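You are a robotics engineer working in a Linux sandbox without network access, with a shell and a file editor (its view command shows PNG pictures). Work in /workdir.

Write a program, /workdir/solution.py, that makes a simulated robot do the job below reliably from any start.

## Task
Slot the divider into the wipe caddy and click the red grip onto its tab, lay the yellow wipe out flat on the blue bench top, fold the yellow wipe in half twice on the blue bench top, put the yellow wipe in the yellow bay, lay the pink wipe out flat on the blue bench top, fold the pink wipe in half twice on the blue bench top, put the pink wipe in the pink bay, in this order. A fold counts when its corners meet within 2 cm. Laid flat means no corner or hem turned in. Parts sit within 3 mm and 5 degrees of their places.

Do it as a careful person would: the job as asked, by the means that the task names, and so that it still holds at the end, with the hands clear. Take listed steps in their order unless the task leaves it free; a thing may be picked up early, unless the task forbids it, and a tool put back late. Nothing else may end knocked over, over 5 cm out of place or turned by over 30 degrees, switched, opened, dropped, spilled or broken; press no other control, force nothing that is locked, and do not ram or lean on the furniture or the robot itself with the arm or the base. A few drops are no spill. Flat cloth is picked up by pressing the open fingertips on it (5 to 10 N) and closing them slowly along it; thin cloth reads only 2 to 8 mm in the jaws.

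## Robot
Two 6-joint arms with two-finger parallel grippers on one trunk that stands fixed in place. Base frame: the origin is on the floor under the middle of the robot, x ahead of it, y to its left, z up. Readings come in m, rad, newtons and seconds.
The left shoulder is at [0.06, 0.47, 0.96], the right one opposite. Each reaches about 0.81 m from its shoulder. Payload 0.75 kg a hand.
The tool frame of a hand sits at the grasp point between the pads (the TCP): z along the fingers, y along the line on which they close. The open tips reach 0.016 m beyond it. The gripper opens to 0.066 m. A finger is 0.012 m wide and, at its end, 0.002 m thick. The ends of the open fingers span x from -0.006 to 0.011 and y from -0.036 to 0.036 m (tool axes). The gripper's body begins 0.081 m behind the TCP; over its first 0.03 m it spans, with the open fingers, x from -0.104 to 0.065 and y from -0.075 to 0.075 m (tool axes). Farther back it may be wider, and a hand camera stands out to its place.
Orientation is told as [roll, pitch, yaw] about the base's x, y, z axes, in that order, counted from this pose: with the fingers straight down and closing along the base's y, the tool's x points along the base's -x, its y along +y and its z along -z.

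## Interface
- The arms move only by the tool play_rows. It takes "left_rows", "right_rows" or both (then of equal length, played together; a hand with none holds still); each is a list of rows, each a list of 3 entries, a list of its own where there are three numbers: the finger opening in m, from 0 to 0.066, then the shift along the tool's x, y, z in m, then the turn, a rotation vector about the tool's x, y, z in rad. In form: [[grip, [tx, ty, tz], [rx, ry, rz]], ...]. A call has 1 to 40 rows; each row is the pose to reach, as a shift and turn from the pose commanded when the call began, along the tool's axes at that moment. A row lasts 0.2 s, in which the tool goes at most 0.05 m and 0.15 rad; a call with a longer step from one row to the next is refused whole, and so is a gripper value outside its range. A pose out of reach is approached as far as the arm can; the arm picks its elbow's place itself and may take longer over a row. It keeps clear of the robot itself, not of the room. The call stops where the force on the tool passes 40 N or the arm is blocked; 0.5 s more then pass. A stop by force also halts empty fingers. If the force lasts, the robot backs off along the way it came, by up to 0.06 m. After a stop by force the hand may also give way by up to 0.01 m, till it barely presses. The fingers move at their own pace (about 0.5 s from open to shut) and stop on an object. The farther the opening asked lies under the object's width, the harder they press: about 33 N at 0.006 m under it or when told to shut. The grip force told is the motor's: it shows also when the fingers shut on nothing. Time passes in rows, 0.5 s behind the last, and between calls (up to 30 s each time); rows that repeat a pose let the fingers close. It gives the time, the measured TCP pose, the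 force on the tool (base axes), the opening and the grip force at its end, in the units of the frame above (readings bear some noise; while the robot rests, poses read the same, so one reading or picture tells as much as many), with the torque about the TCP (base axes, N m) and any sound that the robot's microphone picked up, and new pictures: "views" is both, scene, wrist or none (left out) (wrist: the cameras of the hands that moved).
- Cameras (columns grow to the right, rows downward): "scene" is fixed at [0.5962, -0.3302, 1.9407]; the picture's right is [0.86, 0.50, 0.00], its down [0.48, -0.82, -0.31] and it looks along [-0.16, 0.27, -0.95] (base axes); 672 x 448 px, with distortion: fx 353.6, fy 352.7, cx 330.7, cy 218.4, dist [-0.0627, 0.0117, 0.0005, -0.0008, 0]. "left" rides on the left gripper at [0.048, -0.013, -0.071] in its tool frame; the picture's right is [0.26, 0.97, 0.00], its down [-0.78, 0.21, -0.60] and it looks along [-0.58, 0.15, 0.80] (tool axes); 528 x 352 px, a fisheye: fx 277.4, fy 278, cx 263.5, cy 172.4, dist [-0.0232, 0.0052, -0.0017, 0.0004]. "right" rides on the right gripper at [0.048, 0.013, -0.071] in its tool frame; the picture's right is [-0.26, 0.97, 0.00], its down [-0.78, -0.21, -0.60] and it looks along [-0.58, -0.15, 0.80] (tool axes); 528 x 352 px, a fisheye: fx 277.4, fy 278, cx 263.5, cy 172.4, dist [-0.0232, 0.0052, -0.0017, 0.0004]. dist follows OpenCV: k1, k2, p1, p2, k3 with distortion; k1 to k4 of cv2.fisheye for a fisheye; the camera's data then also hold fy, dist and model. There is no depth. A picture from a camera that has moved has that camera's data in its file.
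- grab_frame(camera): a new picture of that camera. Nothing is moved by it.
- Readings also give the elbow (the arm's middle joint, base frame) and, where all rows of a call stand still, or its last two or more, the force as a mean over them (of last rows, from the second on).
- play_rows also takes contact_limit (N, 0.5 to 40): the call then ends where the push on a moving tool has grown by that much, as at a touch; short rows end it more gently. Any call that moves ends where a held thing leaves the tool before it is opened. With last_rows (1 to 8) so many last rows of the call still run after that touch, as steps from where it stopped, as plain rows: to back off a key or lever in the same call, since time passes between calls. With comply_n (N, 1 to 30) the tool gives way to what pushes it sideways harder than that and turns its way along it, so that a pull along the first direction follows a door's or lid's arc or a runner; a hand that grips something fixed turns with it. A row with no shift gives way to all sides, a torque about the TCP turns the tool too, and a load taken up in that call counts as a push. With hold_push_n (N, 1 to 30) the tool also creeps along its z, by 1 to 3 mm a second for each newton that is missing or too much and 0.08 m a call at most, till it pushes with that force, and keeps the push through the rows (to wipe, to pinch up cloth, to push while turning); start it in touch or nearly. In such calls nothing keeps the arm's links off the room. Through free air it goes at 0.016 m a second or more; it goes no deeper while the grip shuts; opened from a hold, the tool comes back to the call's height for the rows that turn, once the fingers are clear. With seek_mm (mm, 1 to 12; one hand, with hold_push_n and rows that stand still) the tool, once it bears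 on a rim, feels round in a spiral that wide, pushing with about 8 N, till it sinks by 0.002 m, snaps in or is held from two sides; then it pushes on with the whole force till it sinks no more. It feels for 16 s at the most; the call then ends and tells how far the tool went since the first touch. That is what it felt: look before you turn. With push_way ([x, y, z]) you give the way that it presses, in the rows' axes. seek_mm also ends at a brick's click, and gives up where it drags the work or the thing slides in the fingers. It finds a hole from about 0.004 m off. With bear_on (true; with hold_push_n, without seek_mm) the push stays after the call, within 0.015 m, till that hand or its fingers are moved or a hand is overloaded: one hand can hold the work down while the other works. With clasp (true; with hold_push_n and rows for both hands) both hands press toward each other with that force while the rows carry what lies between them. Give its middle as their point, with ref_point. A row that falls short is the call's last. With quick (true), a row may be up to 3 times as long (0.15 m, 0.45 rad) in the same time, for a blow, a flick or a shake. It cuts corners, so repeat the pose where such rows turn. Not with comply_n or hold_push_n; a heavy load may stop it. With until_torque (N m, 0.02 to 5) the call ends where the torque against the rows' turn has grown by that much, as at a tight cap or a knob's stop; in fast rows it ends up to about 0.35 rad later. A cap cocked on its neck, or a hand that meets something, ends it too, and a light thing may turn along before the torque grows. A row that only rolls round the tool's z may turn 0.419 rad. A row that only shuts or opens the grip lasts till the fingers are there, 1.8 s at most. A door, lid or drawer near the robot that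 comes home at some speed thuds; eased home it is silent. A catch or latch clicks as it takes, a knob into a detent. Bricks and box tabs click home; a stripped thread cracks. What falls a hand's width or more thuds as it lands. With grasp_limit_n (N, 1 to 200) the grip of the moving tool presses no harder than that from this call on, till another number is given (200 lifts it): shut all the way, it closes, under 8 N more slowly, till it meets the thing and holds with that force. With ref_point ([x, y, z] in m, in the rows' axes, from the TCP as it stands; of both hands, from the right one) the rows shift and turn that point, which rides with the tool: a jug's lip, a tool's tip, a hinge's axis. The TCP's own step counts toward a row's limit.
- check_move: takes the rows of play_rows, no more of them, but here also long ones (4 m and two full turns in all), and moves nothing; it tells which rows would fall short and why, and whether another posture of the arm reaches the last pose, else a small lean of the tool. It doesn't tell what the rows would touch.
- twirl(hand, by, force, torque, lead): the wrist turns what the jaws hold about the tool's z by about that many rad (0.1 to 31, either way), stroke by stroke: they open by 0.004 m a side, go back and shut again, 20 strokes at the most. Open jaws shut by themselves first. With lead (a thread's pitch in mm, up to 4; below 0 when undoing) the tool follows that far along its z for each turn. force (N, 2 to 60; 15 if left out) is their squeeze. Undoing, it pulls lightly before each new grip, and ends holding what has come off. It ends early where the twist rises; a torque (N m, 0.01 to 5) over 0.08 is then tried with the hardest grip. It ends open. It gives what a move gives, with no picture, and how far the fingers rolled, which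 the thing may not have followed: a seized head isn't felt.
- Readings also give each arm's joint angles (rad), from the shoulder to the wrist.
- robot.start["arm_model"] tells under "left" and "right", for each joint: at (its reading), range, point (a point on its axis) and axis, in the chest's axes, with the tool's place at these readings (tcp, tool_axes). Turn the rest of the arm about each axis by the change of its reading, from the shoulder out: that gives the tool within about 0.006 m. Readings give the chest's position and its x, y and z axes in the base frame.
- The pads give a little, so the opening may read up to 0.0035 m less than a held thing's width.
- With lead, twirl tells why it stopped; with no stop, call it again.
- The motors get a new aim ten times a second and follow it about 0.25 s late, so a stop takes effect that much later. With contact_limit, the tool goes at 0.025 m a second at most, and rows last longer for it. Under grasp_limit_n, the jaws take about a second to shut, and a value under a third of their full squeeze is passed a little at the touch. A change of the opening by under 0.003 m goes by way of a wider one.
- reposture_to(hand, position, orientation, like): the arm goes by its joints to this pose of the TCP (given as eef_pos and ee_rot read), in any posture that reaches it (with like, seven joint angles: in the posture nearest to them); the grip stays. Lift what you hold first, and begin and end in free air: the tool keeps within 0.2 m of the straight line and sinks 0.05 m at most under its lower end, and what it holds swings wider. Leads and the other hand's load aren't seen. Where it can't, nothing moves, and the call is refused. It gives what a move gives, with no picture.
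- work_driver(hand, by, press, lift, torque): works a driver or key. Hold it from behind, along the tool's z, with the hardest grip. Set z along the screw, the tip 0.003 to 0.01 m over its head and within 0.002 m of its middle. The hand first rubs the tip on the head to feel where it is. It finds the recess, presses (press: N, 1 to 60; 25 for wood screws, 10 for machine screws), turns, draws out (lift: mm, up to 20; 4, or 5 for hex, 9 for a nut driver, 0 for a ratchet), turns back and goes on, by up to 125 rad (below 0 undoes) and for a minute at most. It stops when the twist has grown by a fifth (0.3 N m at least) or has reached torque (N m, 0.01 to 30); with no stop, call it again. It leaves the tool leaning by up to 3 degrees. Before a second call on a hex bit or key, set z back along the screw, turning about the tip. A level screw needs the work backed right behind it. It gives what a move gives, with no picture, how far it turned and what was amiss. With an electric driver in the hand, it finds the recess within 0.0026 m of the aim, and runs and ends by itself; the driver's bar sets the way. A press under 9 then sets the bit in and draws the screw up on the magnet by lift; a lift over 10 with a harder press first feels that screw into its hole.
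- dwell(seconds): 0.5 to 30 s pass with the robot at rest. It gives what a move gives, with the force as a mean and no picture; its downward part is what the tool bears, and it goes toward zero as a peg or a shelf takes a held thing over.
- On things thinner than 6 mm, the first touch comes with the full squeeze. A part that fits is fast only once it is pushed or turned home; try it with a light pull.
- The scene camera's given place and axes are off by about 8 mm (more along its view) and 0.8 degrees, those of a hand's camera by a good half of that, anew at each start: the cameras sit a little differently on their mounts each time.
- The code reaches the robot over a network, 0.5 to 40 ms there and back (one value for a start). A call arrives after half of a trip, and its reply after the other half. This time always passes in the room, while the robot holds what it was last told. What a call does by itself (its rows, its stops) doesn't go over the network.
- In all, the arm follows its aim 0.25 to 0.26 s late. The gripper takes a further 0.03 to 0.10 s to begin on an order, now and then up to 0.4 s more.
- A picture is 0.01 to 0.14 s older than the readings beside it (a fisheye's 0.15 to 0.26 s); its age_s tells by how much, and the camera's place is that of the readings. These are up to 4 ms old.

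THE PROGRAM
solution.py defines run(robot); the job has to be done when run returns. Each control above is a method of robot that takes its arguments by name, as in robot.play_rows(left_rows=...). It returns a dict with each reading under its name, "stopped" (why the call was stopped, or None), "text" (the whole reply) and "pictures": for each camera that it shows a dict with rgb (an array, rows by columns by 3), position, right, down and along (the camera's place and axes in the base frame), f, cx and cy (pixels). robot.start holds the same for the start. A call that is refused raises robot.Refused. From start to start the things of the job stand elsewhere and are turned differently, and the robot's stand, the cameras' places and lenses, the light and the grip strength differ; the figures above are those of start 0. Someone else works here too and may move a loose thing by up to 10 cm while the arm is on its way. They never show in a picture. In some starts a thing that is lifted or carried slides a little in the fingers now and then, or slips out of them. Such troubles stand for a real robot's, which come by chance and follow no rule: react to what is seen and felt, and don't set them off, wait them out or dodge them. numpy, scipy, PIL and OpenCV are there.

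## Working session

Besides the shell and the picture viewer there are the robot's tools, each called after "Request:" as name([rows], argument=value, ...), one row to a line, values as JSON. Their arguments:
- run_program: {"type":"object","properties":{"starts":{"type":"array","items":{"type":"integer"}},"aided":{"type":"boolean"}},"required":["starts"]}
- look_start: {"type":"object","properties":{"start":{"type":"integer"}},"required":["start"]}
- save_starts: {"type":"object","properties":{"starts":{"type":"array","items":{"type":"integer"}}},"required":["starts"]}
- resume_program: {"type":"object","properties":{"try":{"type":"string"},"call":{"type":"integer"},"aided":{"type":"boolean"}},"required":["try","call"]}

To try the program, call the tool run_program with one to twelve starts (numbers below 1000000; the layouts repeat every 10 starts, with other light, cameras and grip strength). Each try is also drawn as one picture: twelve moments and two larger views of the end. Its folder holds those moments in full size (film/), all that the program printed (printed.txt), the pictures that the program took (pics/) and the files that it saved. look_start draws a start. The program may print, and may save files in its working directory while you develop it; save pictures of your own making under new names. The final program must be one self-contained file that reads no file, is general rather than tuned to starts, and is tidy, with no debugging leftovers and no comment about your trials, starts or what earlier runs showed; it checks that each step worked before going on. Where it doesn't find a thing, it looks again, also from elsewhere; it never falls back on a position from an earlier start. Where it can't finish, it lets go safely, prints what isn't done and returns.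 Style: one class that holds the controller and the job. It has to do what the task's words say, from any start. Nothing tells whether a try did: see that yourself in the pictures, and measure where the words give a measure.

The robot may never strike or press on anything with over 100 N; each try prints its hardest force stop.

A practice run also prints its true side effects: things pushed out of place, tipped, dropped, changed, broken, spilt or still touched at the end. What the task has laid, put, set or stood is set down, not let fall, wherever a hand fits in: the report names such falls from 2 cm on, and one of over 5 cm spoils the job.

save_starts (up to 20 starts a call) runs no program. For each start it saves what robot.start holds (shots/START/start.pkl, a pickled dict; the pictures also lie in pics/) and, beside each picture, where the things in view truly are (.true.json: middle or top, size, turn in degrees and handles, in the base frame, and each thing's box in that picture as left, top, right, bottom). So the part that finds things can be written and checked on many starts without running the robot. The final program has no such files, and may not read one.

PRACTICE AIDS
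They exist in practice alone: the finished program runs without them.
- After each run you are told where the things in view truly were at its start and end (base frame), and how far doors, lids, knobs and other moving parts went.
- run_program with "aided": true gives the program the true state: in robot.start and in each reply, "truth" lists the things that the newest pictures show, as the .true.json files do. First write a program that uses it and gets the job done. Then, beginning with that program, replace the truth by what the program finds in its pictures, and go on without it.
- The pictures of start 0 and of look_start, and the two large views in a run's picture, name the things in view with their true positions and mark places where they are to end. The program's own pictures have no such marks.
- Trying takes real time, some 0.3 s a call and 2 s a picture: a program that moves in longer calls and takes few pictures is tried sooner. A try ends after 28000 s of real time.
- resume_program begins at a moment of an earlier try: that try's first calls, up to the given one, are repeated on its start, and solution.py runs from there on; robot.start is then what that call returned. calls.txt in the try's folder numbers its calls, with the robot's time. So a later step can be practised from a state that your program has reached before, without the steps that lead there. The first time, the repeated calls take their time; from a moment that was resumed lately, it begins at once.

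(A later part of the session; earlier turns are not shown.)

```bash
cd /workdir/dev; cat const.py geo.py
```

```text
"""Fits a divider and its grip into a wipe caddy, then spreads, folds and stows two wipes.

The arms first calibrate themselves on the bench and the caddy. From then on all poses are
true poses in the base frame, in metres and radians.
"""
from types import SimpleNamespace

import cv2
import numpy as np
from scipy import ndimage
from scipy.optimize import least_squares
from scipy.spatial.transform import Rotation

HANDS = ("left", "right")
SIDE = {"left": 1, "right": -1}
OTHER = {"left": "right", "right": "left"}
TRIES = 4
UP = np.array([0.0, 0.0, 1.0])
DOWN = np.diag([-1.0, 1.0, -1.0])

# The arms. Joints: base, shoulder, elbow, forearm roll, wrist, tool roll.
REACH_MARGIN = 0.02
SAG = np.array([0.0, 0.015, 0.010, 0.0, 0.001, 0.0])
STICTION = np.array([0.003, 0.009, 0.008, 0.0015, 0.002, 0.004])
STIFFNESS = np.array([250.0, 250.0, 250.0, 80.0, 80.0, 50.0])
OPEN = 0.066
TIP = 0.016
FINGER_MIDDLE = 0.0027
# Straight edges of a finger (tool axes, y from its pad): one end, the other end, the way out.
FINGER_EDGES = np.array([[[-0.0021, 0.0, TIP], [-0.0146, 0.0034, -0.019], [-1, -1, 0]],
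                         [[0.0075, 0.0, TIP], [-0.0021, 0.0, TIP], [0, -1, 1]],
                         [[0.0075, 0.0022, TIP], [0.0116, 0.0108, -0.004], [1, 1, 0]]])
# Balls that cover a gripper (tool axes): x, y, z and radius.
HAND_BALLS = np.array([[0.002, -0.01, 0.0, 0.011], [0.002, 0.01, 0.0, 0.011], [0, -0.015, -0.024, 0.018],
                       [0, 0.015, -0.024, 0.018], [0, -0.03, -0.055, 0.025], [0, 0.03, -0.055, 0.025],
                       [0, -0.05, -0.09, 0.032], [0, 0.05, -0.09, 0.032], [-0.08, 0, -0.105, 0.034],
                       [0.042, 0, -0.085, 0.034], [0, 0, -0.145, 0.045], [0, 0, -0.2, 0.045]])
PLATFORM_X, PLATFORM_Z = 0.16, 0.83

# The things. The caddy's own x runs from the yellow bay to the pink one.
BENCH_Z = 0.74
BENCH_SIZE = (0.59, 1.29)
CADDY_SIZE = (0.40, 0.20)
CADDY_FLOOR = BENCH_Z + 0.004
CADDY_RIM = BENCH_Z + 0.04
LABEL_SIZE = (0.05, 0.13)
LABEL_X = {"yellow": -0.07, "pink": 0.13}
BAY_X = {"yellow": -0.10, "pink": 0.10}
REST_SIZE = (0.12, 0.044)
REST_SEAT = BENCH_Z + 0.006
GRIP_SIZE = (0.05, 0.018, 0.022)
DIVIDER_HEIGHT, TAB_HEIGHT = 0.048, 0.018
# The boxes of the two parts: middle and size, from the middle of the part's lower side.
DIVIDER = np.array([[[0, 0, DIVIDER_HEIGHT / 2], [0.192, 0.004, DIVIDER_HEIGHT]],
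                    [[0, 0, DIVIDER_HEIGHT + TAB_HEIGHT / 2], [0.036, 0.004, TAB_HEIGHT]]])
GRIP = np.array([[[0, 0, GRIP_SIZE[2] / 2], GRIP_SIZE]])
GRIP_SEAT = CADDY_FLOOR + 0.052
GRIP_TOP = GRIP_SEAT + GRIP_SIZE[2]
TRAY_SIZE = (0.24, 0.19)
TRAY_RIM = BENCH_Z + 0.025
WIPE = 0.29
WIPE_THICKNESS = 0.0022
PINCH_GAP, PINCH_DEPTH = 0.011, 0.016
PINCH_PUSH = 7.0

# The level map onto which pictures are drawn: its corner, its cells and their size.
MAP_CORNER = np.array([0.05, -0.80])
MAP_SHAPE = (450, 850)
CELL = 0.002


class Trouble(Exception):
    """A step could not be done."""


# ---------------------------------------------------------------- geometry

def unit(v):
    v = np.asarray(v, float)
    return v / max(np.linalg.norm(v), 1e-12)


def wrap(angle, period=2 * np.pi):
    return (angle + period / 2) % period - period / 2


def heading(v):
    return float(np.arctan2(v[1], v[0]))


def way(angle):
    return np.array([np.cos(angle), np.sin(angle), 0.0])


def at(xy, z):
    return np.array([xy[0], xy[1], z], float)


def between(rows, steps):
    """Rows of a table at fractional indices."""
    return np.stack([np.interp(steps, np.arange(len(rows)), column) for column in np.transpose(rows)], -1)


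def turn(vector):
    return cv2.Rodrigues(np.asarray(vector, float))[0]


def turn_of(matrix):
    return Rotation.from_matrix(matrix).as_rotvec()


def rot_z(a):
    c, s = np.cos(a), np.sin(a)
    return np.array([[c, -s, 0], [s, c, 0], [0, 0, 1.0]])


def rot_y(a):
    c, s = np.cos(a), np.sin(a)
    return np.array([[c, 0, s], [0, 1.0, 0], [-s, 0, c]])


def attitude(yaw, lean=0.0, toward=None):
    """Tool axes: turned by yaw, the fingertips leaning from straight down toward a heading."""
    toward = yaw if toward is None else toward
    return turn(lean * way(toward - np.pi / 2)) @ rot_z(yaw) @ DOWN


def from_rpy(angles):
    return Rotation.from_euler("xyz", angles).as_matrix() @ DOWN


def to_rpy(axes):
    return Rotation.from_matrix(axes @ DOWN).as_euler("xyz")


def camera_of(picture):
    """A picture's place and axes (columns: right, down, along)."""
    axes = np.column_stack([picture["right"], picture["down"], picture["along"]])
    u, _, vt = np.linalg.svd(axes)
    return np.array(picture["position"], float), u @ vt


def to_pixels(lens, local):
    """Pixels of points that are given in the camera's own axes."""
    local = np.asarray(local, float)
    x, y, z = local[..., 0], local[..., 1], local[..., 2]
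    k = lens["dist"]
    if lens["model"] == "fisheye":
        r = np.hypot(x, y) + 1e-12
        t = np.arctan2(r, z)
        t2 = np.minimum(t * t, 2.5)
        scale = t * (1 + t2 * (k[0] + t2 * (k[1] + t2 * (k[2] + t2 * k[3])))) / r
        u, v = x * scale, y * scale
    else:
        z = np.maximum(z, 1e-6)
        x, y = x / z, y / z
        r2 = np.minimum(x * x + y * y, 2.5)
        scale = 1 + r2 * (k[0] + r2 * (k[1] + r2 * k[4]))
        u = x * scale + 2 * k[2] * x * y + k[3] * (r2 + 2 * x * x)
        v = y * scale + k[2] * (r2 + 2 * y * y) + 2 * k[3] * x * y
    return np.stack([lens["f"] * u + lens["cx"], lens["fy"] * v + lens["cy"]], -1)


def to_rays(lens, pixels):
    """Unit rays of pixels, in the camera's own axes."""
    pixels = np.asarray(pixels, float)
    flat = pixels.reshape(-1, 2)
    k = np.asarray(lens["dist"], float)
    if lens["model"] == "fisheye":
        xy = (flat - [lens["cx"], lens["cy"]]) / [lens["f"], lens["fy"]]
        r = np.linalg.norm(xy, axis=1) + 1e-12
        t = r.copy()
        for _ in range(6):
            t2 = t * t
            t = r / (1 + t2 * (k[0] + t2 * (k[1] + t2 * (k[2] + t2 * k[3]))))
        rays = np.column_stack([xy * (np.sin(t) / r)[:, None], np.cos(t)])
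    else:
        matrix = np.array([[lens["f"], 0, lens["cx"]], [0, lens["fy"], lens["cy"]], [0, 0, 1.0]])
        xy = cv2.undistortPoints(flat[:, None], matrix, k)[:, 0]
        rays = np.column_stack([xy, np.ones(len(xy))])
        rays /= np.linalg.norm(rays, axis=1, keepdims=True)
    return rays.reshape(pixels.shape[:-1] + (3,))
```

```bash
cd /workdir/dev; cat core.py
```

```text
class WipeJob:
    """The controller of both arms, and the job."""

    def __init__(self, robot):
        self.robot = robot
        self.reply = start = robot.start
        points = {hand: np.array(start["arm_model"][hand]["point"]) for hand in HANDS}
        self.shoulder = {hand: start["chest position"] + points[hand][1] for hand in HANDS}
        chain = np.vstack([points["left"][[1, 3, 5]], start["arm_model"]["left"]["tcp"]])
        self.links = np.linalg.norm(np.diff(chain, axis=0), axis=1)
        self.offset = {hand: np.zeros(6) for hand in HANDS}
        self.lag = {hand: SAG.copy() for hand in HANDS}
        self.goal = {hand: self.read_joints(hand) for hand in HANDS}
        self.grip = {hand: OPEN for hand in HANDS}
        self.push = {hand: 0.0 for hand in HANDS}
        self.mount = {}
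        for hand in HANDS:
            position, axes = self.read_pose(hand)
            place, camera = camera_of(start["pictures"][hand])
            self.mount[hand] = axes.T @ (place - position), axes.T @ camera
        self.scene_pose = camera_of(start["pictures"]["scene"])
        self.caddy = self.bench = self.site = self.colour = None
        self.trays = {}
        self.snapped = False

    # ------------------------------------------------------------ kinematics

    def joints(self, hand, position, axes):
        """Joint angles for a tool pose; a pose out of reach gives the nearest that is not."""
        upper, fore, tool = self.links
        wrist = position - tool * axes[:, 2] - self.shoulder[hand]
        span = min(np.linalg.norm(wrist), upper + fore - 0.003)
        slope = np.arctan2(np.hypot(wrist[0], wrist[1]), wrist[2])
        lift = slope - np.arccos((upper ** 2 + span ** 2 - fore ** 2) / (2 * upper * span))
        forearm = slope + np.arccos((fore ** 2 + span ** 2 - upper ** 2) / (2 * fore * span))
        m = (rot_z(heading(wrist)) @ rot_y(forearm)).T @ axes
        roll = wrap(np.arctan2(m[1, 2], m[0, 2]), np.pi) if abs(m[1, 2]) > 1e-9 else 0.0
        m = rot_z(-roll) @ m
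        return np.array([heading(wrist), lift, forearm - lift, roll, np.arctan2(m[0, 2], m[2, 2]),
                         np.arctan2(m[1, 0], m[1, 1])])

    def forward(self, hand, q):
        upper, fore, tool = self.links
        forearm = rot_z(q[0]) @ rot_y(q[1] + q[2])
        axes = forearm @ rot_z(q[3]) @ rot_y(q[4]) @ rot_z(q[5])
        elbow = self.shoulder[hand] + upper * (rot_z(q[0]) @ rot_y(q[1]))[:, 2]
        return elbow + fore * forearm[:, 2] + tool * axes[:, 2], axes

    def reaches(self, hand, position, axes, margin=REACH_MARGIN):
        span = np.linalg.norm(position - self.links[2] * axes[:, 2] - self.shoulder[hand])
        if not 0.14 < span < self.links[0] + self.links[1] - margin:
            return False
        q = self.joints(hand, position, axes)
        return -1.5 < q[1] < 1.38 and abs(q[3]) < min(1.45, 0.01 + 4 * abs(q[4])) and -1.7 < q[4] < 2.05 and abs(q[5]) < 2.9

    def read_pose(self, hand):
        return np.array(self.reply[hand + "_eef_pos"]), from_rpy(self.reply[hand + "_ee_rot"])

    def read_joints(self, hand):
        q = self.joints(hand, *self.read_pose(hand))
        wrist = np.array(self.reply[hand + "_joint angles"][4:]) * [-SIDE[hand], 1, -SIDE[hand]]
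        return q if np.abs(q[3:] - wrist).max() < 0.01 else np.r_[q[:3], wrist]

    def pose(self, hand):
        """Where the tool truly is."""
        return self.forward(hand, self.read_joints(hand) + self.offset[hand])

    def target(self, hand):
        """Where the tool was last sent."""
        return self.forward(hand, self.goal[hand])

    def command(self, hand, state):
        """The pose to command for a state: the joints' goal, their lag and a downward push."""
        goal, lag, push = state[:6], state[6:12], state[12]
        strain = np.zeros(6)
        if push:
            heights = [self.forward(hand, goal + step)[0][2] for step in np.vstack([np.zeros(6), 1e-5 * np.eye(6)])]
            strain = -push * (np.array(heights[1:]) - heights[0]) / 1e-5 / STIFFNESS
        return self.forward(hand, goal - self.offset[hand] - lag + strain)

    def aim(self, hand):
        """The pose that the robot holds as commanded."""
        return self.command(hand, np.r_[self.goal[hand], self.lag[hand], self.push[hand]])

    def opening(self, hand):
        return self.reply[hand + "_opening"]

    def bearing(self, hand, point):
        return heading(point - self.shoulder[hand])

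    def tip(self, hand):
        """Where the fingertips were last sent."""
        position, axes = self.target(hand)
        return position + TIP * axes[:, 2]

    def yaw(self, hand):
        """The tool's turn about the upright, were it not leaning."""
        axes = self.target(hand)[1]
        tilt = np.cross(axes[:, 2], -UP)
        return heading(turn(unit(tilt) * np.arccos(np.clip(-axes[2, 2], -1, 1))) @ -axes[:, 0])

    def stance(self, hand, tip, yaw, level=False, least=0.0, tilt=np.eye(3)):
        """The most upright pose with the fingertips at a point, or None; level keeps both equally high, but for tilt."""
        toward = self.bearing(hand, tip)
        if level:
            toward = yaw + np.pi * (np.cos(yaw - toward) < 0)
        for lean in np.arange(least, 0.85 if level else 1.6, 0.02):
            axes = tilt @ attitude(yaw, lean, toward)
            if self.reaches(hand, tip - TIP * axes[:, 2], axes):
                return tip - TIP * axes[:, 2], axes
        return None

    def balls(self, hand, pose):
        """Middles and radii of balls that cover the gripper and the forearm."""
        q = self.joints(hand, *pose)
        forearm = (rot_z(q[0]) @ rot_y(q[1] + q[2]))[:, 2]
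        middles = pose[0] + HAND_BALLS[:, :3] @ pose[1].T
        return np.vstack([middles, middles[-1] - np.outer([0.06, 0.12, 0.18], forearm)]), np.r_[HAND_BALLS[:, 3], [0.04] * 3]

    def boxes(self):
        """What stands in the hands' way: x, y and heading, size and top of each."""
        return [(np.array([PLATFORM_X - 1, 0, 0]), (2, 2), PLATFORM_Z), (self.caddy, CADDY_SIZE, CADDY_RIM),
                (self.caddy, (GRIP_SIZE[1], GRIP_SIZE[0]), GRIP_TOP)] + [(pose, TRAY_SIZE, TRAY_RIM) for pose in self.trays.values()]

    def clearance(self, poses):
        """How much room there is between the two arms, and between them and the things round them."""
        balls = [self.balls(hand, pose) for hand, pose in poses.items()]
        middles, radii = map(np.concatenate, zip(*balls))
        room = min(np.min(np.hypot(outside(pose, size, middles), np.maximum(middles[:, 2] - top, 0)) - radii)
                   for pose, size, top in self.boxes())
        if len(balls) == 2:
            (a, ra), (b, rb) = balls
            room = min(room, np.min(np.linalg.norm(a[:, None] - b, axis=2) - ra[:, None] - rb))
        return room

    # ------------------------------------------------------------ moving

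    def lag_for(self, lag, motion):
        """The lag of the soft joints after they have been driven the given way."""
        low, high = SAG - STICTION, SAG + STICTION
        return np.where(motion > 0.0007, np.clip(lag, low - 0.012, low),
                        np.where(motion < -0.0007, np.clip(lag, high, high + 0.012), lag))

    def play(self, paths, grips=None, pushes=None, hold=0, **options):
        """Runs the hands through equally long lists of joint angles. Gives why it stopped, or None.

        grips and pushes give a hand's opening and downward force, for all rows or for each."""
        count = len(next(iter(paths.values())))
        states = {}
        for hand, path in paths.items():
            openings = np.broadcast_to((grips or {}).get(hand, self.grip[hand]), count)
            forces = np.broadcast_to((pushes or {}).get(hand, 0.0), count)
            states[hand] = [np.r_[self.goal[hand], self.lag[hand], self.push[hand], self.grip[hand]]]
            for goal, force, opening in zip(path, forces, openings):
                last = states[hand][-1]
                states[hand].append(np.r_[goal, self.lag_for(last[6:12], goal - last[:6]), force, opening])
        steps = [0.0]
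        for k in range(count):
            ends = [[self.command(hand, states[hand][k + i]) for i in (0, 1)] for hand in paths]
            parts = int(max(max(np.linalg.norm(b[0] - a[0]) / 0.046, np.linalg.norm(turn_of(a[1].T @ b[1])) / 0.14)
                            for a, b in ends)) + 1
            steps += [k + (i + 1) / parts for i in range(parts)]
        steps += [count] * hold
        for first in range(0, len(steps) - 1, 40):
            part = steps[first:first + 41]
            for hand in paths:
                origin, axes = self.aim(hand)
                rows = options[hand + "_rows"] = []
                for state in between(states[hand], part[1:]):
                    position, turned = self.command(hand, state)
                    rows.append([float(state[13]), (axes.T @ (position - origin)).tolist(),
                                 turn_of(axes.T @ turned).tolist()])
            self.reply = self.robot.play_rows(**options)
            self.snapped |= "snap" in self.reply["text"]
            for hand in paths:
                self.take_up(hand, between(states[hand], np.linspace(part[0], part[-1], 200)))
            if self.reply["stopped"]:
                break
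        return self.reply["stopped"]

    def take_up(self, hand, states):
        """Notes which command stands after a call that was to run through these states."""
        stopped, state = self.reply["stopped"], states[-1]
        if stopped:
            here = self.read_pose(hand)[0]
            state = min(states, key=lambda state: np.linalg.norm(self.command(hand, state)[0] - here))
            if "row's line" not in stopped:
                state = np.r_[self.read_joints(hand) + self.offset[hand], np.zeros(7), state[13]]
        self.goal[hand], self.lag[hand], self.push[hand], self.grip[hand] = state[:6], state[6:12], state[12], state[13]

    def glide(self, routes, speed=0.17, **options):
        """Moves the hands together along straight lines through equally long lists of poses."""
        poses = {hand: [self.target(hand)] + list(route) for hand, route in routes.items()}
        paths = {hand: [] for hand in routes}
        for leg in range(len(next(iter(routes.values())))):
            legs = {hand: (p[leg], p[leg + 1][0] - p[leg][0], turn_of(p[leg][1].T @ p[leg + 1][1]))
                    for hand, p in poses.items()}
            count = int(np.ceil(max(max(np.linalg.norm(shift) / (0.2 * speed), np.linalg.norm(spin) / 0.11, 1)
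                                    for _, shift, spin in legs.values()) - 0.01))
            for hand, ((position, axes), shift, spin) in legs.items():
                paths[hand] += [self.joints(hand, position + shift * t, axes @ turn(spin * t))
                                for t in np.arange(1, count + 1) / count]
        return self.play(paths, **options)

    def move(self, hand, position, axes=None, grip=None, **options):
        axes = self.target(hand)[1] if axes is None else axes
        grips = None if grip is None else {hand: grip}
        return self.glide({hand: [(np.asarray(position, float), axes)]}, grips=grips, **options)

    def shift(self, hand, by, **options):
        return self.move(hand, self.target(hand)[0] + by, **options)

    def swing(self, poses, floor=None, **options):
        """Moves the hands to their poses by their joints; between its ends the way stays above floor."""
        def raised(hand, q, lowest):
            position, axes = self.forward(hand, q)
            arm = self.joints(hand, at(position, max(position[2], lowest)), axes)[:3]
            return np.r_[arm, q[3], q[4] + (q[1:3] - arm[1:3]).sum() * np.cos(q[3]), q[5]]

        ends = {hand: (self.goal[hand], self.joints(hand, *pose)) for hand, pose in poses.items()}
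        count = int(max(np.abs((b - a) / [0.06, 0.08, 0.08, 0.12, 0.12, 0.12]).max() for a, b in ends.values())) + 1
        paths = {}
        for hand, (a, b) in ends.items():
            lowest = min(self.target(hand)[0][2], poses[hand][0][2]) if floor is None else floor
            paths[hand] = [raised(hand, q, lowest) for q in np.linspace(a, b, count + 1)] + [b]
        return self.play(paths, **options)

    def carry(self, routes, speed=0.15, lean=0.0, **options):
        """Takes the fingertips together through equally long lists of (x, y, z, yaw), leaning as needed."""
        marks = {hand: np.vstack([np.r_[self.tip(hand), self.yaw(hand)], route]) for hand, route in routes.items()}
        for hand, table in marks.items():
            bearings = np.array([self.bearing(hand, mark[:3]) for mark in table])
            table[:, 3] = bearings + wrap(table[:, 3] - bearings)
        legs = np.max([np.maximum(np.linalg.norm(np.diff(table[:, :3], axis=0), axis=1) / (0.2 * speed),
                                  np.abs(np.diff(table[:, 3])) / 0.12) for table in marks.values()], 0)
        counts = np.maximum(np.ceil(legs - 0.01), 1)
        steps = np.concatenate([k + np.arange(1, count + 1) / count for k, count in enumerate(counts)])
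        paths = {}
        for hand, table in marks.items():
            poses = [self.stance(hand, mark[:3], mark[3], least=lean) for mark in between(table, np.r_[0, steps])]
            if any(pose is None for pose in poses):
                raise Trouble("the %s hand cannot reach" % hand)
            rest = turn_of(self.target(hand)[1] @ poses[0][1].T)
            paths[hand] = []
            for k, (position, axes) in enumerate(poses[1:]):
                eased = turn(rest * max(0, 1 - (k + 1) / 10)) @ axes
                paths[hand].append(self.joints(hand, position + TIP * (axes - eased)[:, 2], eased))
        return self.play(paths, **options)

    def set_grip(self, grips, rows=1, hold=0, **options):
        """Takes the fingers evenly to these openings, over so many rows."""
        return self.play({hand: [self.goal[hand]] * rows for hand in grips}, hold=hold, grips={
            hand: np.linspace(self.grip[hand], end, rows + 1)[1:] for hand, end in grips.items()},
            pushes=dict(self.push), **options)

    def anchor(self, hand):
        """Makes the robot's command equal to the tracked one again; only in free air."""
        position, axes = self.aim(hand)
        try:
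            self.reply = self.robot.reposture_to(hand=hand, position=position.tolist(), orientation=to_rpy(axes).tolist())
        except self.robot.Refused:
            self.goal[hand] = self.read_joints(hand) + self.offset[hand]

    def park(self, hands=HANDS, aside=0.0):
        """Takes the hands out of the scene camera's way."""
        poses = {hand: (self.shoulder[hand] + [0.19 - aside / 2, (0.08 + aside) * SIDE[hand], 0.08], attitude(0.4 * SIDE[hand]))
                 for hand in hands}
        poses = {hand: pose for hand, pose in poses.items() if np.linalg.norm(pose[0] - self.target(hand)[0]) > 0.02}
        if poses:
            self.swing(poses)

    # ------------------------------------------------------------ looking

    def look(self, camera):
        """A new view with the calibrated pose of its camera; a hand should have come to rest."""
        view = make_view(self.robot.grab_frame(camera=camera)["pictures"][camera])
        if camera == "scene":
            view.place, view.axes = self.scene_pose
        else:
            view.joints = self.read_joints(camera)
            view.place, view.axes = self.camera_pose(camera, view.joints, self.offset[camera], self.mount[camera])
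        return view

    def camera_pose(self, hand, q, offset, mount):
        position, axes = self.forward(hand, q + offset)
        return position + axes @ mount[0], axes @ mount[1]

    def fit_caddy(self, view, caddy):
        """The caddy's pose fitted to its edges in a view, or None where too few of them are seen."""
        for reach, scale in ((9, 3), (4, 1)):
            edges = furniture_edges(view, caddy, self.bench, reach, bench_too=False)
            if len(edges[0]) < 25:
                return None
            fit = least_squares(lambda pose: furniture_misfit(view, view.place, view.axes, pose, self.bench, edges),
                                caddy, x_scale=[1, 1, 5], loss="cauchy", f_scale=scale, max_nfev=12)
            caddy = fit.x
        log('fit_caddy', len(edges[0]), np.sum(np.abs(fit.fun) < 1), (1000 * (caddy - self.caddy)).round(1))
        return caddy if np.sum(np.abs(fit.fun) < 1) > max(20, 0.5 * len(fit.fun)) else None

    def overview(self):
        """A scene picture with both arms out of the way, in which the caddy is found."""
        for attempt in range(4):
            self.park(aside=0.05 * attempt)
            view = self.look("scene")
            caddy = find_caddy(view)
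            if caddy is not None:
                return view, caddy
        raise Trouble("the caddy was not found")

    def survey(self):
        """Takes an overview and notes the caddy's place if it has been moved."""
        view, caddy = self.overview()
        fitted = self.fit_caddy(view, caddy)
        caddy = caddy if fitted is None else fitted
        if apart(caddy, self.caddy) > 0.003:
            self.caddy = caddy
        return view

    def calibration_poses(self, hand):
        """Varied poses from which a hand sees the labels and the edges of the bench."""
        if hand == "right":
            spots = [(-0.10, 0.0, 0.21, 0.0, 0.0), (-0.02, -0.08, 0.15, 1.3, 0.0), (-0.14, -0.04, 0.12, 0.3, 0.3),
                     (-0.03, 0.08, 0.15, -1.3, 0.1), (-0.10, 0.22, 0.17, -0.7, 0.5)]
        else:
            spots = [(-0.10, 0.25, 0.21, -0.9, 0.2), (-0.13, 0.16, 0.14, -0.4, 0.5), (0.02, 0.30, 0.15, -1.7, 0.3),
                     (-0.12, 0.42, 0.24, -1.1, 0.0)]
        for x, y, height, yaw, lean in spots:
            position = placed(self.caddy, [x, y, BENCH_Z + height])
            for more in np.arange(0, 0.8, 0.05):
                axes = attitude(self.caddy[2] + yaw, lean + more, self.bearing(hand, position))
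                if self.reaches(hand, position, axes, 0.02):
                    yield position, axes
                    break

    def calibrate(self):
        """Fits the joint offsets, the cameras' mounts and the furniture's place to pictures of it.

        Gives whether the caddy has stood still meanwhile."""
        scene, self.caddy = self.overview()
        self.bench = find_bench(scene)
        first = dict(self.mount), self.scene_pose, np.r_[self.caddy, self.bench]
        arm_spread = [0.03, 0.012, 0.012, 0.08, 0.04, 0.06] + [0.004] * 3 + [0.008] * 3
        spread = np.array(arm_spread * 2 + [0.008] * 3 + [0.012] * 3 + [0.05] * 6)
        shots = [("scene", scene)]

        def unpack(x):
            arms = {hand: (part[:6], (first[0][hand][0] + part[6:9], turn(part[9:]) @ first[0][hand][1]))
                    for hand, part in zip(HANDS, (x[:12], x[12:24]))}
            return arms, (first[1][0] + x[24:27], turn(x[27:30]) @ first[1][1]), first[2] + x[30:]

        def misfit(x, scale):
            arms, scene_pose, furniture = unpack(x)
            errors = []
            for camera, view in shots:
                pose = scene_pose if camera == "scene" else self.camera_pose(camera, view.joints, *arms[camera])
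                errors.append(furniture_misfit(view, *pose, furniture[:3], furniture[3:], view.edges)
                              * (3 if camera == "scene" else 1))
                if camera != "scene":
                    (place, axes), (seen, points, alongs) = arms[camera][1], view.fingers
                    errors.append(line_misfit(view, place, seen @ axes.T, points, alongs))
            errors = np.concatenate(errors) / scale
            return np.r_[0.3 * np.sign(errors) * np.sqrt(np.log1p(errors ** 2)), x / spread]

        def refit(x, views, rounds):
            for reach, scale in rounds:
                for camera, view in views:
                    view.edges = furniture_edges(view, self.caddy, self.bench, reach)
                    if camera != "scene":
                        view.fingers = finger_edges(view, self.mount[camera], 18 if reach > 10 else reach)
                x = least_squares(misfit, x, args=(scale,), x_scale=spread, max_nfev=6).x
                arms, self.scene_pose, furniture = unpack(x)
                self.caddy, self.bench = furniture[:3], furniture[3:]
                for hand in HANDS:
                    self.goal[hand] = self.goal[hand] + arms[hand][0] - self.offset[hand]
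                    self.offset[hand], self.mount[hand] = arms[hand]
                for camera, view in shots:
                    view.place, view.axes = self.scene_pose if camera == "scene" \
                        else self.camera_pose(camera, view.joints, *arms[camera])
            return x

        x = refit(np.zeros(36), shots, ((6, 6), (3, 2)))
        for hand in HANDS[::-1]:
            for pose in self.calibration_poses(hand):
                self.swing({hand: pose}, hold=2)
                view = self.look(hand)
                view.axes = view.axes @ best_turn(view, self.caddy, self.bench)
                shots.append((hand, view))
                x = refit(x, shots[-1:], ((14, 4), (5, 1.5)))
            self.park([hand])
        refit(x, shots, ((5, 1.5), (3, 1.0)))
        return apart(find_caddy(scene), self.overview()[1]) < 0.006
```

```bash
cd /workdir/dev; cat cloth.py exp10.py expb.py expp.py
```

```text
    # ------------------------------------------------------------ holding a wipe

    def wipe_mask(self, view, z=BENCH_Z + WIPE_THICKNESS):
        """Where the wipe covers the level map, or None."""
        label = placed(self.caddy, rectangle([LABEL_X[self.colour], 0, 0], *np.add(LABEL_SIZE, 0.03)))
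        mask = to_map(view, getattr(view, self.colour), z) & ~map_polygon(label)
        found = blobs(shrunk(grown(mask & map_polygon(outline_of(self.bench, np.add(BENCH_SIZE, 0.1))), 1), 1), 800)
        return ndimage.binary_fill_holes(found[0]) if found else None

    def holds(self, hand):
        return self.grip[hand] == 0 and self.opening(hand) > 0.0005

    def sight_corner(self, hand, corner, ahead, aside, layers):
        """Where a hand's camera sees the corner that is expected at a point, or None.

        The wipe ends there toward the two directions ahead and aside."""
        def border(start, along, across, offsets):
            steps = np.arange(-0.04, 0.04, 0.0005)
            pixels = project(view, start + offsets[:, None, None] * across + steps[:, None] * along)
            cloth, bare = (sample(mask, pixels) > 0.5 for mask in (getattr(view, self.colour), view.blue))
            ends = cloth[:, :-7] & ~cloth[:, 1:-6] & bare[:, 7:]
            found = [steps[np.flatnonzero(line)[-1]] for line in ends if line.any()]
            return np.median(found) if len(found) > 2 else None

        view, corner = self.look(hand), at(corner, BENCH_Z + layers * WIPE_THICKNESS)
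        beyond = border(corner, ahead, aside, np.arange(-0.045, -0.014, 0.003))
        if beyond is None:
            log('corner not seen')
            return None
        beside = border(corner + beyond * ahead, aside, ahead, np.arange(-0.026, -0.007, 0.002))
        seen = corner + beyond * ahead + (beside or 0.0) * aside
        log('corner', hand, round(1000 * beyond), beside and round(1000 * beside), 'truth', nearest(self, seen))
        return seen

    def pinch_pose(self, hand, point, out, yaw, style, lean=0.0):
        """The pose with one fingertip on the wipe, inset from a point of its border, and one on the bench."""
        inset, gap, step = style
        middle = at(point, BENCH_Z + step / 2 - 0.0006) + (gap - inset) / 2 * way(out)
        return self.stance(hand, middle, yaw, True, lean, turn(step / (inset + gap) * way(out + np.pi / 2)))

    def hover(self, poses, height=0.045, grip=OPEN):
        self.swing({hand: (position + height * UP, axes) for hand, (position, axes) in poses.items()},
                   grips=dict.fromkeys(poses, grip), floor=GRIP_TOP + 0.04)
        for hand in poses:
            self.anchor(hand)

    def pinch(self, poses, outs, style, push=PINCH_PUSH):
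        """Presses the open fingertips down across the wipe's border, closes them slowly and lifts a little."""
        width, steps = style[0] + style[1], np.linspace(0, 1, 6)[1:]
        self.glide({hand: [(position + 0.03 * UP, axes), (position, axes)] for hand, (position, axes) in poses.items()},
                   grips=dict.fromkeys(poses, width), speed=0.06)
        self.play({hand: [self.goal[hand]] * 2 for hand in poses}, pushes=dict.fromkeys(poses, [push / 2, push]), hold=1)
        for h in poses: log('down', h, (1000 * (self.pose(h)[0] - poses[h][0])).round(1), (turn_of(self.pose(h)[1] @ poses[h][1].T) @ way(outs[h] + np.pi / 2)).round(3))
        self.play({hand: [self.joints(hand, position - t * width / 2 * way(outs[hand]), axes) for t in steps]
                   for hand, (position, axes) in poses.items()},
                  grips=dict.fromkeys(poses, width * (1 - steps)), pushes=dict.fromkeys(poses, push))
        self.glide({hand: [(self.target(hand)[0] + 0.015 * UP - 0.003 * way(outs[hand]), axes)]
                    for hand, (_, axes) in poses.items()}, speed=0.06, hold=1)
        for h in poses: self.look(h); log('pinched', h, self.opening(h), rel(self, h, truth(self)))
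        return all(self.holds(hand) for hand in poses)

    def leaning(self, hand, tip, axes):
        """The pose with the fingertips at a point, leaning from these axes no more than the arm's reach needs."""
        for lean in np.arange(0, 0.8, 0.02):
            leant = turn(lean * way(self.bearing(hand, tip) - np.pi / 2)) @ axes
            if self.reaches(hand, tip - TIP * leant[:, 2], leant, 0.01):
                return tip - TIP * leant[:, 2], leant
        raise Trouble("the %s hand cannot reach" % hand)

    def lead(self, routes, axes, **options):
        """Takes the fingertips together through equally long lists of points, each tool with its axes."""
        return self.glide({hand: [self.leaning(hand, tip, axes[hand]) for tip in route] for hand, route in routes.items()},
                          **options)

    def let_go(self, outs, width=0.04):
        """Opens the fingers away from what they hold and lifts them so that it tips over toward these headings."""
        tips, axes = {hand: self.tip(hand) for hand in outs}, {hand: self.target(hand)[1] for hand in outs}
        steps = np.linspace(0, 1, 4)[1:]
        self.play({hand: [self.joints(hand, *self.leaning(hand, tips[hand] + t * width / 2 * way(outs[hand]), axes[hand])) for t in steps]
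                   for hand in outs}, grips=dict.fromkeys(outs, 0.003 + width * steps), hold=1)
        for h in outs: self.look(h); log('opened', rel(self, h, truth(self)))
        self.lead({hand: [tips[hand] + (width / 2 + ahead) * way(outs[hand]) + up * UP for ahead, up in ((0.004, 0.008), (0.024, 0.012), (0.024, 0.07))]
                   for hand in outs}, axes, speed=0.06)

    # ------------------------------------------------------------ folding

    def fold(self, quad, layers, style, aside, lean, height):
        """Lays the near side of the wipe on the far one, a hand beside each corner."""
        near, far = {"right": 0, "left": 3}, {"right": 1, "left": 2}
        across = [unit(quad.corners[ends["left"]] - quad.corners[ends["right"]]) for ends in (near, far)]
        back, ahead = heading(across[0]) + np.pi / 2, heading(across[1]) - np.pi / 2

        def pinch_at(hand, corner):
            return self.pinch_pose(hand, corner - SIDE[hand] * aside * across[0], back, back - SIDE[hand] * np.pi / 2, style, lean)

        def lay_at(hand, corner):
            return at(corner, BENCH_Z + 0.003 + 2 * layers * WIPE_THICKNESS) - SIDE[hand] * aside * across[1] - (style[0] - 0.003) * way(ahead)

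        poses = {hand: pinch_at(hand, quad.corners[near[hand]]) for hand in HANDS}
        log('room', self.clearance(poses), [np.arccos(-p[1][2, 2]).round(2) for p in poses.values()])
        self.hover(poses)
        poses = {hand: pinch_at(hand, self.sight_corner(hand, quad.corners[near[hand]], way(back), SIDE[hand] * across[0], layers)) for hand in HANDS}
        if not self.pinch(poses, dict.fromkeys(HANDS, back), style):
            return False
        axes = {hand: rot_z(ahead - back + np.pi) @ poses[hand][1] for hand in HANDS}
        starts = {hand: at(self.tip(hand), BENCH_Z) for hand in HANDS}
        self.lead({hand: [starts[hand] + 0.02 * way(back) + 0.06 * UP, starts[hand] + 0.02 * way(back) + height * UP] for hand in HANDS}, axes, speed=0.1, hold=1)
        slid = -0.07
        goals = {hand: quad.corners[far[hand]] + slid * way(ahead) for hand in HANDS}
        self.lead({hand: [lay_at(hand, goals[hand]) - a * way(ahead) + z * UP for a, z in ((0.13, 0.105), (0.08, 0.09), (0.04, 0.06))]
                   for hand in HANDS}, axes, speed=0.1, hold=2)
        if not all(self.holds(hand) for hand in HANDS):
            return False
        ends = {hand: lay_at(hand, self.sight_corner(hand, goals[hand], way(ahead), SIDE[hand] * across[1], layers)) for hand in HANDS}
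        self.lead({hand: [ends[hand] + 0.02 * UP, ends[hand]] for hand in HANDS}, axes, speed=0.06, hold=1)
        held = all(self.holds(hand) for hand in HANDS)
        log('room', self.clearance({h: self.target(h) for h in HANDS}), [np.arccos(-self.target(h)[1][2, 2]).round(2) for h in HANDS])
        for hand in HANDS: self.look(hand); log('laid', rel(self, hand, truth(self)))
        checkpoint(self, 'laid')
        self.let_go(dict.fromkeys(HANDS, ahead))
        for hand in HANDS: self.anchor(hand); self.look(hand)
        return held

    def slide(self, quad, middle, yaw, layers):
        """Presses on both ends of a strip and slides it over the bench until it lies at middle, its length along yaw."""
        centre = at(quad.corners.mean(0), BENCH_Z + layers * WIPE_THICKNESS)
        length = quad.corners[2:].mean(0) - quad.corners[:2].mean(0)
        routes = {hand: [] for hand in HANDS}
        for t in np.linspace(0, 1, 9):
            angle = heading(length) + t * wrap(yaw - heading(length))
            for hand in HANDS:
                tip = centre + t * (at(middle, centre[2]) - centre) + SIDE[hand] * (np.linalg.norm(length) / 2 - 0.03) * way(angle)
                routes[hand].append(self.stance(hand, tip, angle - SIDE[hand] * np.pi / 2, least=0.2))
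        log('room', [self.clearance({h: routes[h][k] for h in HANDS}).round(3) for k in range(9)])
        self.hover({hand: routes[hand][0] for hand in HANDS}, grip=0.0)
        self.glide({hand: routes[hand][:1] for hand in HANDS}, speed=0.06)
        self.play({hand: [self.goal[hand]] * 2 for hand in HANDS}, pushes=dict.fromkeys(HANDS, [2.5, 5.0]))
        self.glide({hand: routes[hand][1:] for hand in HANDS}, speed=0.07, pushes=dict.fromkeys(HANDS, 5.0), hold=1)
        for h in HANDS: self.look(h)
        self.glide({hand: [(self.target(hand)[0] + 0.08 * UP, self.target(hand)[1])] for hand in HANDS})


def stiffness(job, h):
    g = job.goal[h]
    z = np.array([job.forward(h, g + s)[0][2] for s in np.vstack([np.zeros(6), 1e-5 * np.eye(6)])])
    return 1 / np.sum(((z[1:] - z[0]) / 1e-5) ** 2 / STIFFNESS)


def trial(job, q, P, aside=0.025, push=7, pics=True):
    near = {"right": 0, "left": 3}; H = list(P)
    across = unit(q.corners[3] - q.corners[0]); back = heading(across) + np.pi / 2
    pa = lambda h, c: job.pinch_pose(h, c - SIDE[h] * aside * across, back, back - SIDE[h] * np.pi / 2, P[h][:3], P[h][3])
    job.hover({h: pa(h, q.corners[near[h]]) for h in H})
    poses = {h: pa(h, job.sight_corner(h, q.corners[near[h]], way(back), SIDE[h] * across, 2)) for h in H}
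    W = {h: P[h][0] + P[h][1] for h in H}
    job.glide({h: [(p + 0.03 * UP, a), (p, a)] for h, (p, a) in poses.items()}, grips=W, speed=0.06, pushes=dict.fromkeys(H, 2.0), hold=1)
    F = {h: push - stiffness(job, h) * (job.pose(h)[0][2] - poses[h][0][2]) for h in H}
    job.play({h: [job.goal[h]] for h in H}, pushes=F, hold=1)
    for h in poses: job.look(h); log('down', h, P[h], (1000 * (job.pose(h)[0] - poses[h][0])).round(1), 'F %.1f' % F[h], job.reply[h + '_wrist_force'])
    for steps in (np.array([0.15, 0.3, 0.45, 0.6]), np.array([0.75, 0.9, 1.0])):
        job.play({h: [job.joints(h, p - P[h][4] * t * W[h] / 2 * way(back), a) for t in steps] for h, (p, a) in poses.items()},
                 grips={h: W[h] * (1 - steps) for h in H}, pushes=F, hold=1)
        for h in poses: job.look(h); log(h, job.opening(h), (1000 * (job.pose(h)[0] - job.target(h)[0])).round(1), job.reply[h + '_wrist_force'])
    job.glide({h: [(job.target(h)[0] + 0.03 * UP, a)] for h, (p, a) in poses.items()}, speed=0.06, hold=1)
    for h in poses: job.look(h); log('pinched', h, job.opening(h), rel(job, h, truth(job))[:2])


def run(robot):
    job = start_job(robot, WipeJob)
    q = shape(job, 'turned')
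    exec(open('/workdir/cmd.txt').read())


def vee(job, q, lean, off=0.0, steps=(-2, 0, 2, 4, 6, 8, 4, 0), push=5.0, aside=0.025):
    near = {"right": 0, "left": 3}; H = HANDS
    across = unit(q.corners[3] - q.corners[0]); back = heading(across) + np.pi / 2
    pa = lambda h, s: job.pinch_pose(h, q.corners[near[h]] - SIDE[h] * aside * across - off * way(back), back, back - SIDE[h] * np.pi / 2, (0.028, 0.009, s), lean)
    job.hover({h: pa(h, 0.0) for h in H}, grip=0.037)
    out = {h: [] for h in H}
    for s in steps:
        poses = {h: pa(h, s / 1000) for h in H}
        job.glide({h: [(p + 0.014 * UP, a), (p + 0.002 * UP, a)] for h, (p, a) in poses.items()}, speed=0.04)
        job.play({h: [job.goal[h]] for h in H}, pushes=dict.fromkeys(H, push), hold=1)
        for h in H:
            p, a = job.pose(h)
            out[h].append((round(float(-37 * a[2, 1] * np.sign(a[:, 1] @ way(back))), 1), round(float(1000 * ((p + TIP * a[:, 2])[2] - BENCH_Z)), 1)))
    for h in H: log(h, 'lean', lean, 'off', off, out[h])
    job.glide({h: [(job.target(h)[0] + 0.03 * UP, job.target(h)[1])] for h in H})


def ridge(job, T, width=0.045, push=7.0, pics=True, rows=6):
    """T: hand -> (point, yaw, lean)"""
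    poses = {h: job.stance(h, at(p, BENCH_Z + 0.0015), yaw, True, lean) for h, (p, yaw, lean) in T.items()}
    job.hover(poses, grip=width)
    job.glide({h: [(p + 0.03 * UP, a), (p, a)] for h, (p, a) in poses.items()}, speed=0.06, pushes=dict.fromkeys(T, 2.0), hold=1)
    F = {h: push - stiffness(job, h) * (job.pose(h)[0][2] - poses[h][0][2]) for h in T}
    job.play({h: [job.goal[h]] for h in T}, pushes=F)
    for h in T: log('down', h, (1000 * (job.pose(h)[0] - poses[h][0])).round(1), 'lean %.2f' % np.arccos(-poses[h][1][2, 2]))
    job.set_grip(dict.fromkeys(T, 0.0), rows=rows, hold=1)
    for h in T: log('shut', job.opening(h), (1000 * (job.pose(h)[0] - poses[h][0])).round(1)); job.look(h)
    return {h: p[1] for h, p in poses.items()}


def towel(job, q, h='left', **k):
    c = q.corners.mean(0); along = heading(q.corners[2:].mean(0) - q.corners[:2].mean(0))
    axes = ridge(job, {h: (c, along - np.pi / 2, 0.0)}, **k)
    P = at([0.38, 0.20], BENCH_Z); d = -way(along)
    job.lead({h: [at(c, BENCH_Z + 0.18), P + 0.18 * UP - 0.03 * d]}, axes, speed=0.1, hold=3)
    job.look(h); gaze(job, OTHER[h], job.tip(h) - 0.08 * UP, 0.27, 1.1); job.park([OTHER[h]])
    log('hang', job.opening(h), rel(job, h, truth(job, 'scene')))
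    job.lead({h: [P + a * d + z * UP for a, z in ((0.0, 0.15), (0.04, 0.12), (0.13, 0.04), (0.15, 0.008))]}, axes, speed=0.1, hold=1)
    job.look(h); log('laid', rel(job, h, truth(job)))
    job.let_go({h: heading(d)}); job.anchor(h); job.look(h)
    shape(job, 'pack')


def towel(job, q, h='left', run=((0.0, 0.15), (0.04, 0.105), (0.10, 0.10), (0.19, 0.04), (0.22, 0.008)), y0=0.24, **k):
    c = q.corners.mean(0); along = heading(q.corners[2:].mean(0) - q.corners[:2].mean(0))
    axes = ridge(job, {h: (c, along - np.pi / 2, 0.0)}, **k)
    P = at([0.38, y0], BENCH_Z); d = -way(along)
    job.lead({h: [at(c, BENCH_Z + 0.18), P + 0.18 * UP]}, axes, speed=0.1, hold=3)
    log('hang', job.opening(h), rel(job, h, truth(job, h)))
    for a, z in run:
        job.lead({h: [P + a * d + z * UP]}, axes, speed=0.1)
        log((a, z), rel(job, h, truth(job, h)))
    job.let_go({h: heading(d)}); job.anchor(h); job.look(h)
    shape(job, 'pack')


def pat(job, h, k, inset=0.004, push=5.0, hold=1):
    C = truth(job, 'scene'); p = at(C[k] + inset * unit((C.mean(0) - C[k]) * [1, 1, 0]), BENCH_Z + 0.002)
    pose = job.stance(h, p, job.bearing(h, p))
    if np.linalg.norm(job.target(h)[0] - pose[0]) > 0.07: job.hover({h: pose}, grip=0.0)
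    job.glide({h: [(pose[0] + 0.03 * UP, pose[1]), pose]}, speed=0.06, pushes={h: push}, hold=hold)
    a = truth(job, h)[k]
    job.shift(h, 0.04 * UP, hold=2)
    log('pat', k, inset, C[k], a, truth(job, h)[k])


def pairs(C):
    d = C[:, None] - C
    return 'xy %.0f 3d %.0f' % (1000 * np.linalg.norm(d[..., :2], axis=2).max(), 1000 * np.linalg.norm(d, axis=2).max())


def stow(job, q, off=(0, 0), turn90=False, width=0.055, push=7.0, spread=3.0):
    h = 'right'
    c = q.corners.mean(0) + [off[0], off[1], 0]; along = heading(q.corners[2:].mean(0) - q.corners[:2].mean(0))
    log('before', pairs(truth(job)))
    yaw = along - np.pi / 2 * turn90
    axes = ridge(job, {h: (c, yaw, 0.0)}, width=width, push=push)
    job.lead({h: [at(c, BENCH_Z + 0.12)]}, axes, speed=0.08, hold=2)
    C = truth(job, h); log('hang', job.opening(h), rel(job, h, C), pairs(C))
    gaze(job, 'left', job.tip(h) - 0.04 * UP, 0.27, 1.1); job.park(['left'])
    bay = placed(job.caddy, [BAY_X[job.colour] + off[0], off[1], CADDY_FLOOR + 0.003])
    pose = job.stance(h, bay, job.caddy[2] + np.pi / 2 * (not turn90), True)
    job.glide({h: [(pose[0] + 0.12 * UP, pose[1])]}, speed=0.1); job.anchor(h); job.look(h)
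    job.glide({h: [pose]}, speed=0.06, pushes={h: spread}, hold=1)
    C = truth(job, h); log('set', job.opening(h), rel(job, h, C), pairs(C))
    job.set_grip({h: width + 0.004}, rows=5, hold=1)
    C = truth(job, h); log('open', job.opening(h), rel(job, h, C), pairs(C))
    job.shift(h, 0.07 * UP, hold=2)
    C = truth(job, h); log('free', rel(job, h, C), pairs(C))
    shape(job, 'stowed')


def corners(job, colour):
    job.look('scene')
    t = SPY.truth[colour + ' wipe']
    log(colour, t['own_corners'], t.get('lies_open'), t.get('top_z'))
    return np.array(t['own_corners'])


def peer(job, h, mid, height=0.22):
    p = at(mid, BENCH_Z + height); b = job.bearing(h, p)
    for back in np.arange(0, 0.3, 0.02):
        pos = p - back * way(b)
        axes = attitude(b, np.arctan2(back + 0.03, height + 0.07) - 0.25)
        if job.reaches(h, pos, axes, 0.015): break
    job.swing({h: (pos, axes)}, grips={h: OPEN}, hold=2)
    return job.look(h)


def overview(job, h, colour):
    job.park([h])
    C = corners(job, colour)
    peer(job, h, np.array(SPY.truth[colour + ' wipe']['centre']))
    return C


def catch(job, h, corner, out, inset=0.025, gap=0.005, tilt=0.06, push=7, pics=True, rows=4):
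    """Edge catch: the outer finger stands on the bench beyond the corner."""
    width = inset + gap
    middle = at(corner, BENCH_Z) + (gap - width / 2) * way(out)
    b = job.bearing(h, middle); yaw = b + wrap(out + np.pi / 2 - b, np.pi)
    pose = job.stance(h, middle, yaw, level=True)
    axes = turn(tilt * way(out + np.pi / 2)) @ pose[1]
    pose = middle + 0.0005 * UP - TIP * axes[:, 2], axes
    job.swing({h: (pose[0] + 0.04 * UP, axes)}, grips={h: width}, floor=0.82)
    job.anchor(h)
    job.move(h, pose[0], speed=0.06)
    job.play({h: [job.goal[h]] * 2}, pushes={h: [push / 2, push]}, hold=1)
    p, R = job.pose(h)
    msg = 'catch %s in %.3f gap %.3f tilt %.2f: err %s real tilt %.3f lean %.2f F %s' % (h, inset, gap, tilt, (1000 * (p - pose[0])).round(1), -R[2, 1] * np.sign(R[:, 1] @ way(out)), np.arccos(-R[2, 2]), job.reply[h + '_wrist_force'])
    if pics: job.look(h)
    job.set_grip({h: 0}, rows=rows)
    o = job.opening(h)
    job.move(h, pose[0] + 0.035 * UP, speed=0.06, hold=1)
    log(msg, 'open', o, job.opening(h))
    if pics: job.look(h)
    return job.holds(h)


def facing(toward, lean, roll=0.0):
    return attitude(toward, lean) @ rot_z(roll)


def watch(job, h, point, toward, back=0.2, lean=1.0, roll=0.0):
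    """Puts the camera so that point is in the open part of its picture."""
    axes = facing(toward, lean, roll)
    ray = axes @ unit([-0.2, 0, 1.0])
    pos = point - back * ray - axes @ job.mount[h][0]
    assert job.reaches(h, pos, axes), (pos, job.joints(h, pos, axes))
    job.swing({h: (pos, axes)}, grips={h: OPEN}, hold=2)
    return job.look(h)


def side_pose(job, h, tip, lean, roll=0.0):
    axes = attitude(job.bearing(h, tip), lean) @ rot_z(roll)
    return tip - TIP * axes[:, 2], axes


def gaze(job, h, point, back=0.25, lean=1.0):
    """Camera on the arm's plane, back from the point."""
    axes = attitude(job.bearing(h, point), lean)
    ray = axes @ unit([-0.3, 0, 1.0])
    pos = point - back * ray - axes @ (job.mount[h][0] * [1, 0, 1])
    assert job.reaches(h, pos, axes), (pos, job.joints(h, pos, axes))
    job.swing({h: (pos, axes)}, grips={h: OPEN}, hold=2)
    return job.look(h)


def heap_grasp(job, h, colour):
    v = job.look('scene'); m = job.wipe_mask(v, colour, BENCH_Z + 0.03)
    depth = cv2.distanceTransform(np.uint8(m), cv2.DIST_L2, 5)
    p = map_points(np.unravel_index(np.argmax(depth), depth.shape), 0.752)
    pose = job.stance(h, p, job.bearing(h, p))
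    job.swing({h: (pose[0] + 0.1 * UP, pose[1])}, grips={h: 0.05})
    job.move(h, pose[0], speed=0.1)
    job.set_grip({h: 0}, rows=3)
    job.shift(h, 0.1 * UP)
    log('heap', job.opening(h))


def rel(job, h, C):
    return (1000 * (C - job.tip(h))).round(0).astype(int).tolist()




def truth(job, camera=None):
    if camera: job.look(camera)
    return np.array(SPY.truth[job.colour + ' wipe']['own_corners'])


def nearest(job, p):
    C = truth(job); k = np.argmin(np.linalg.norm((C - p)[:, :2], axis=1))
    return k, (1000 * (C[k] - at(p, BENCH_Z))).round(0)


def state(job, name):
    C = truth(job, 'scene'); t = SPY.truth[job.colour + ' wipe']
    log('STATE', name, t['own_corners'], 'open', t['lies_open'], 'top', t['top_z'], 'sides', np.linalg.norm(C - np.roll(C, 1, 0), axis=1).round(3))
    return C


def shape(job, name):
    job.park(); C = state(job, name)
    q = quad_of(job.wipe_mask(job.look('scene')))
    log('QUAD', None if q is None else (q.corners[:, :2].round(3).tolist(), 'sides', (1000 * q.sides).round(0), 'gaps', (1000 * q.gaps).round(0), 'bends', (1000 * q.bends).round(0)))
    if SPY.t > SPY.start['time'] + 0.5: checkpoint(job, name)
    return q


def part_truth(boxes):
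    return SPY.truth['red grip' if boxes is GRIP else 'divider']


def part_error(pose, boxes):
    t = part_truth(boxes)
    return (1000 * (at(pose, 0) - at(t['centre'], 0)) @ rot_z(pose[2]))[:2].round(1), np.degrees(wrap(pose[2] - np.radians(t['yaw']), np.pi)).round(1)


def show(job, boxes, name):
    job.look('right'); t = part_truth(boxes)
    p, R = job.pose('right')
    log(name, t['centre'], t['yaw'], t['tilt'], t['foot_top_z'], 'tool err', (1000 * (p - job.target('right')[0])).round(1), turn_of(R @ job.target('right')[1].T), job.reply['right_wrist_force'], job.opening('right'))


def begin(job):
    if job.caddy is None:
        for h in HANDS: job.anchor(h)
        log('steady', job.calibrate()); checkpoint(job, 'calibrated')
```

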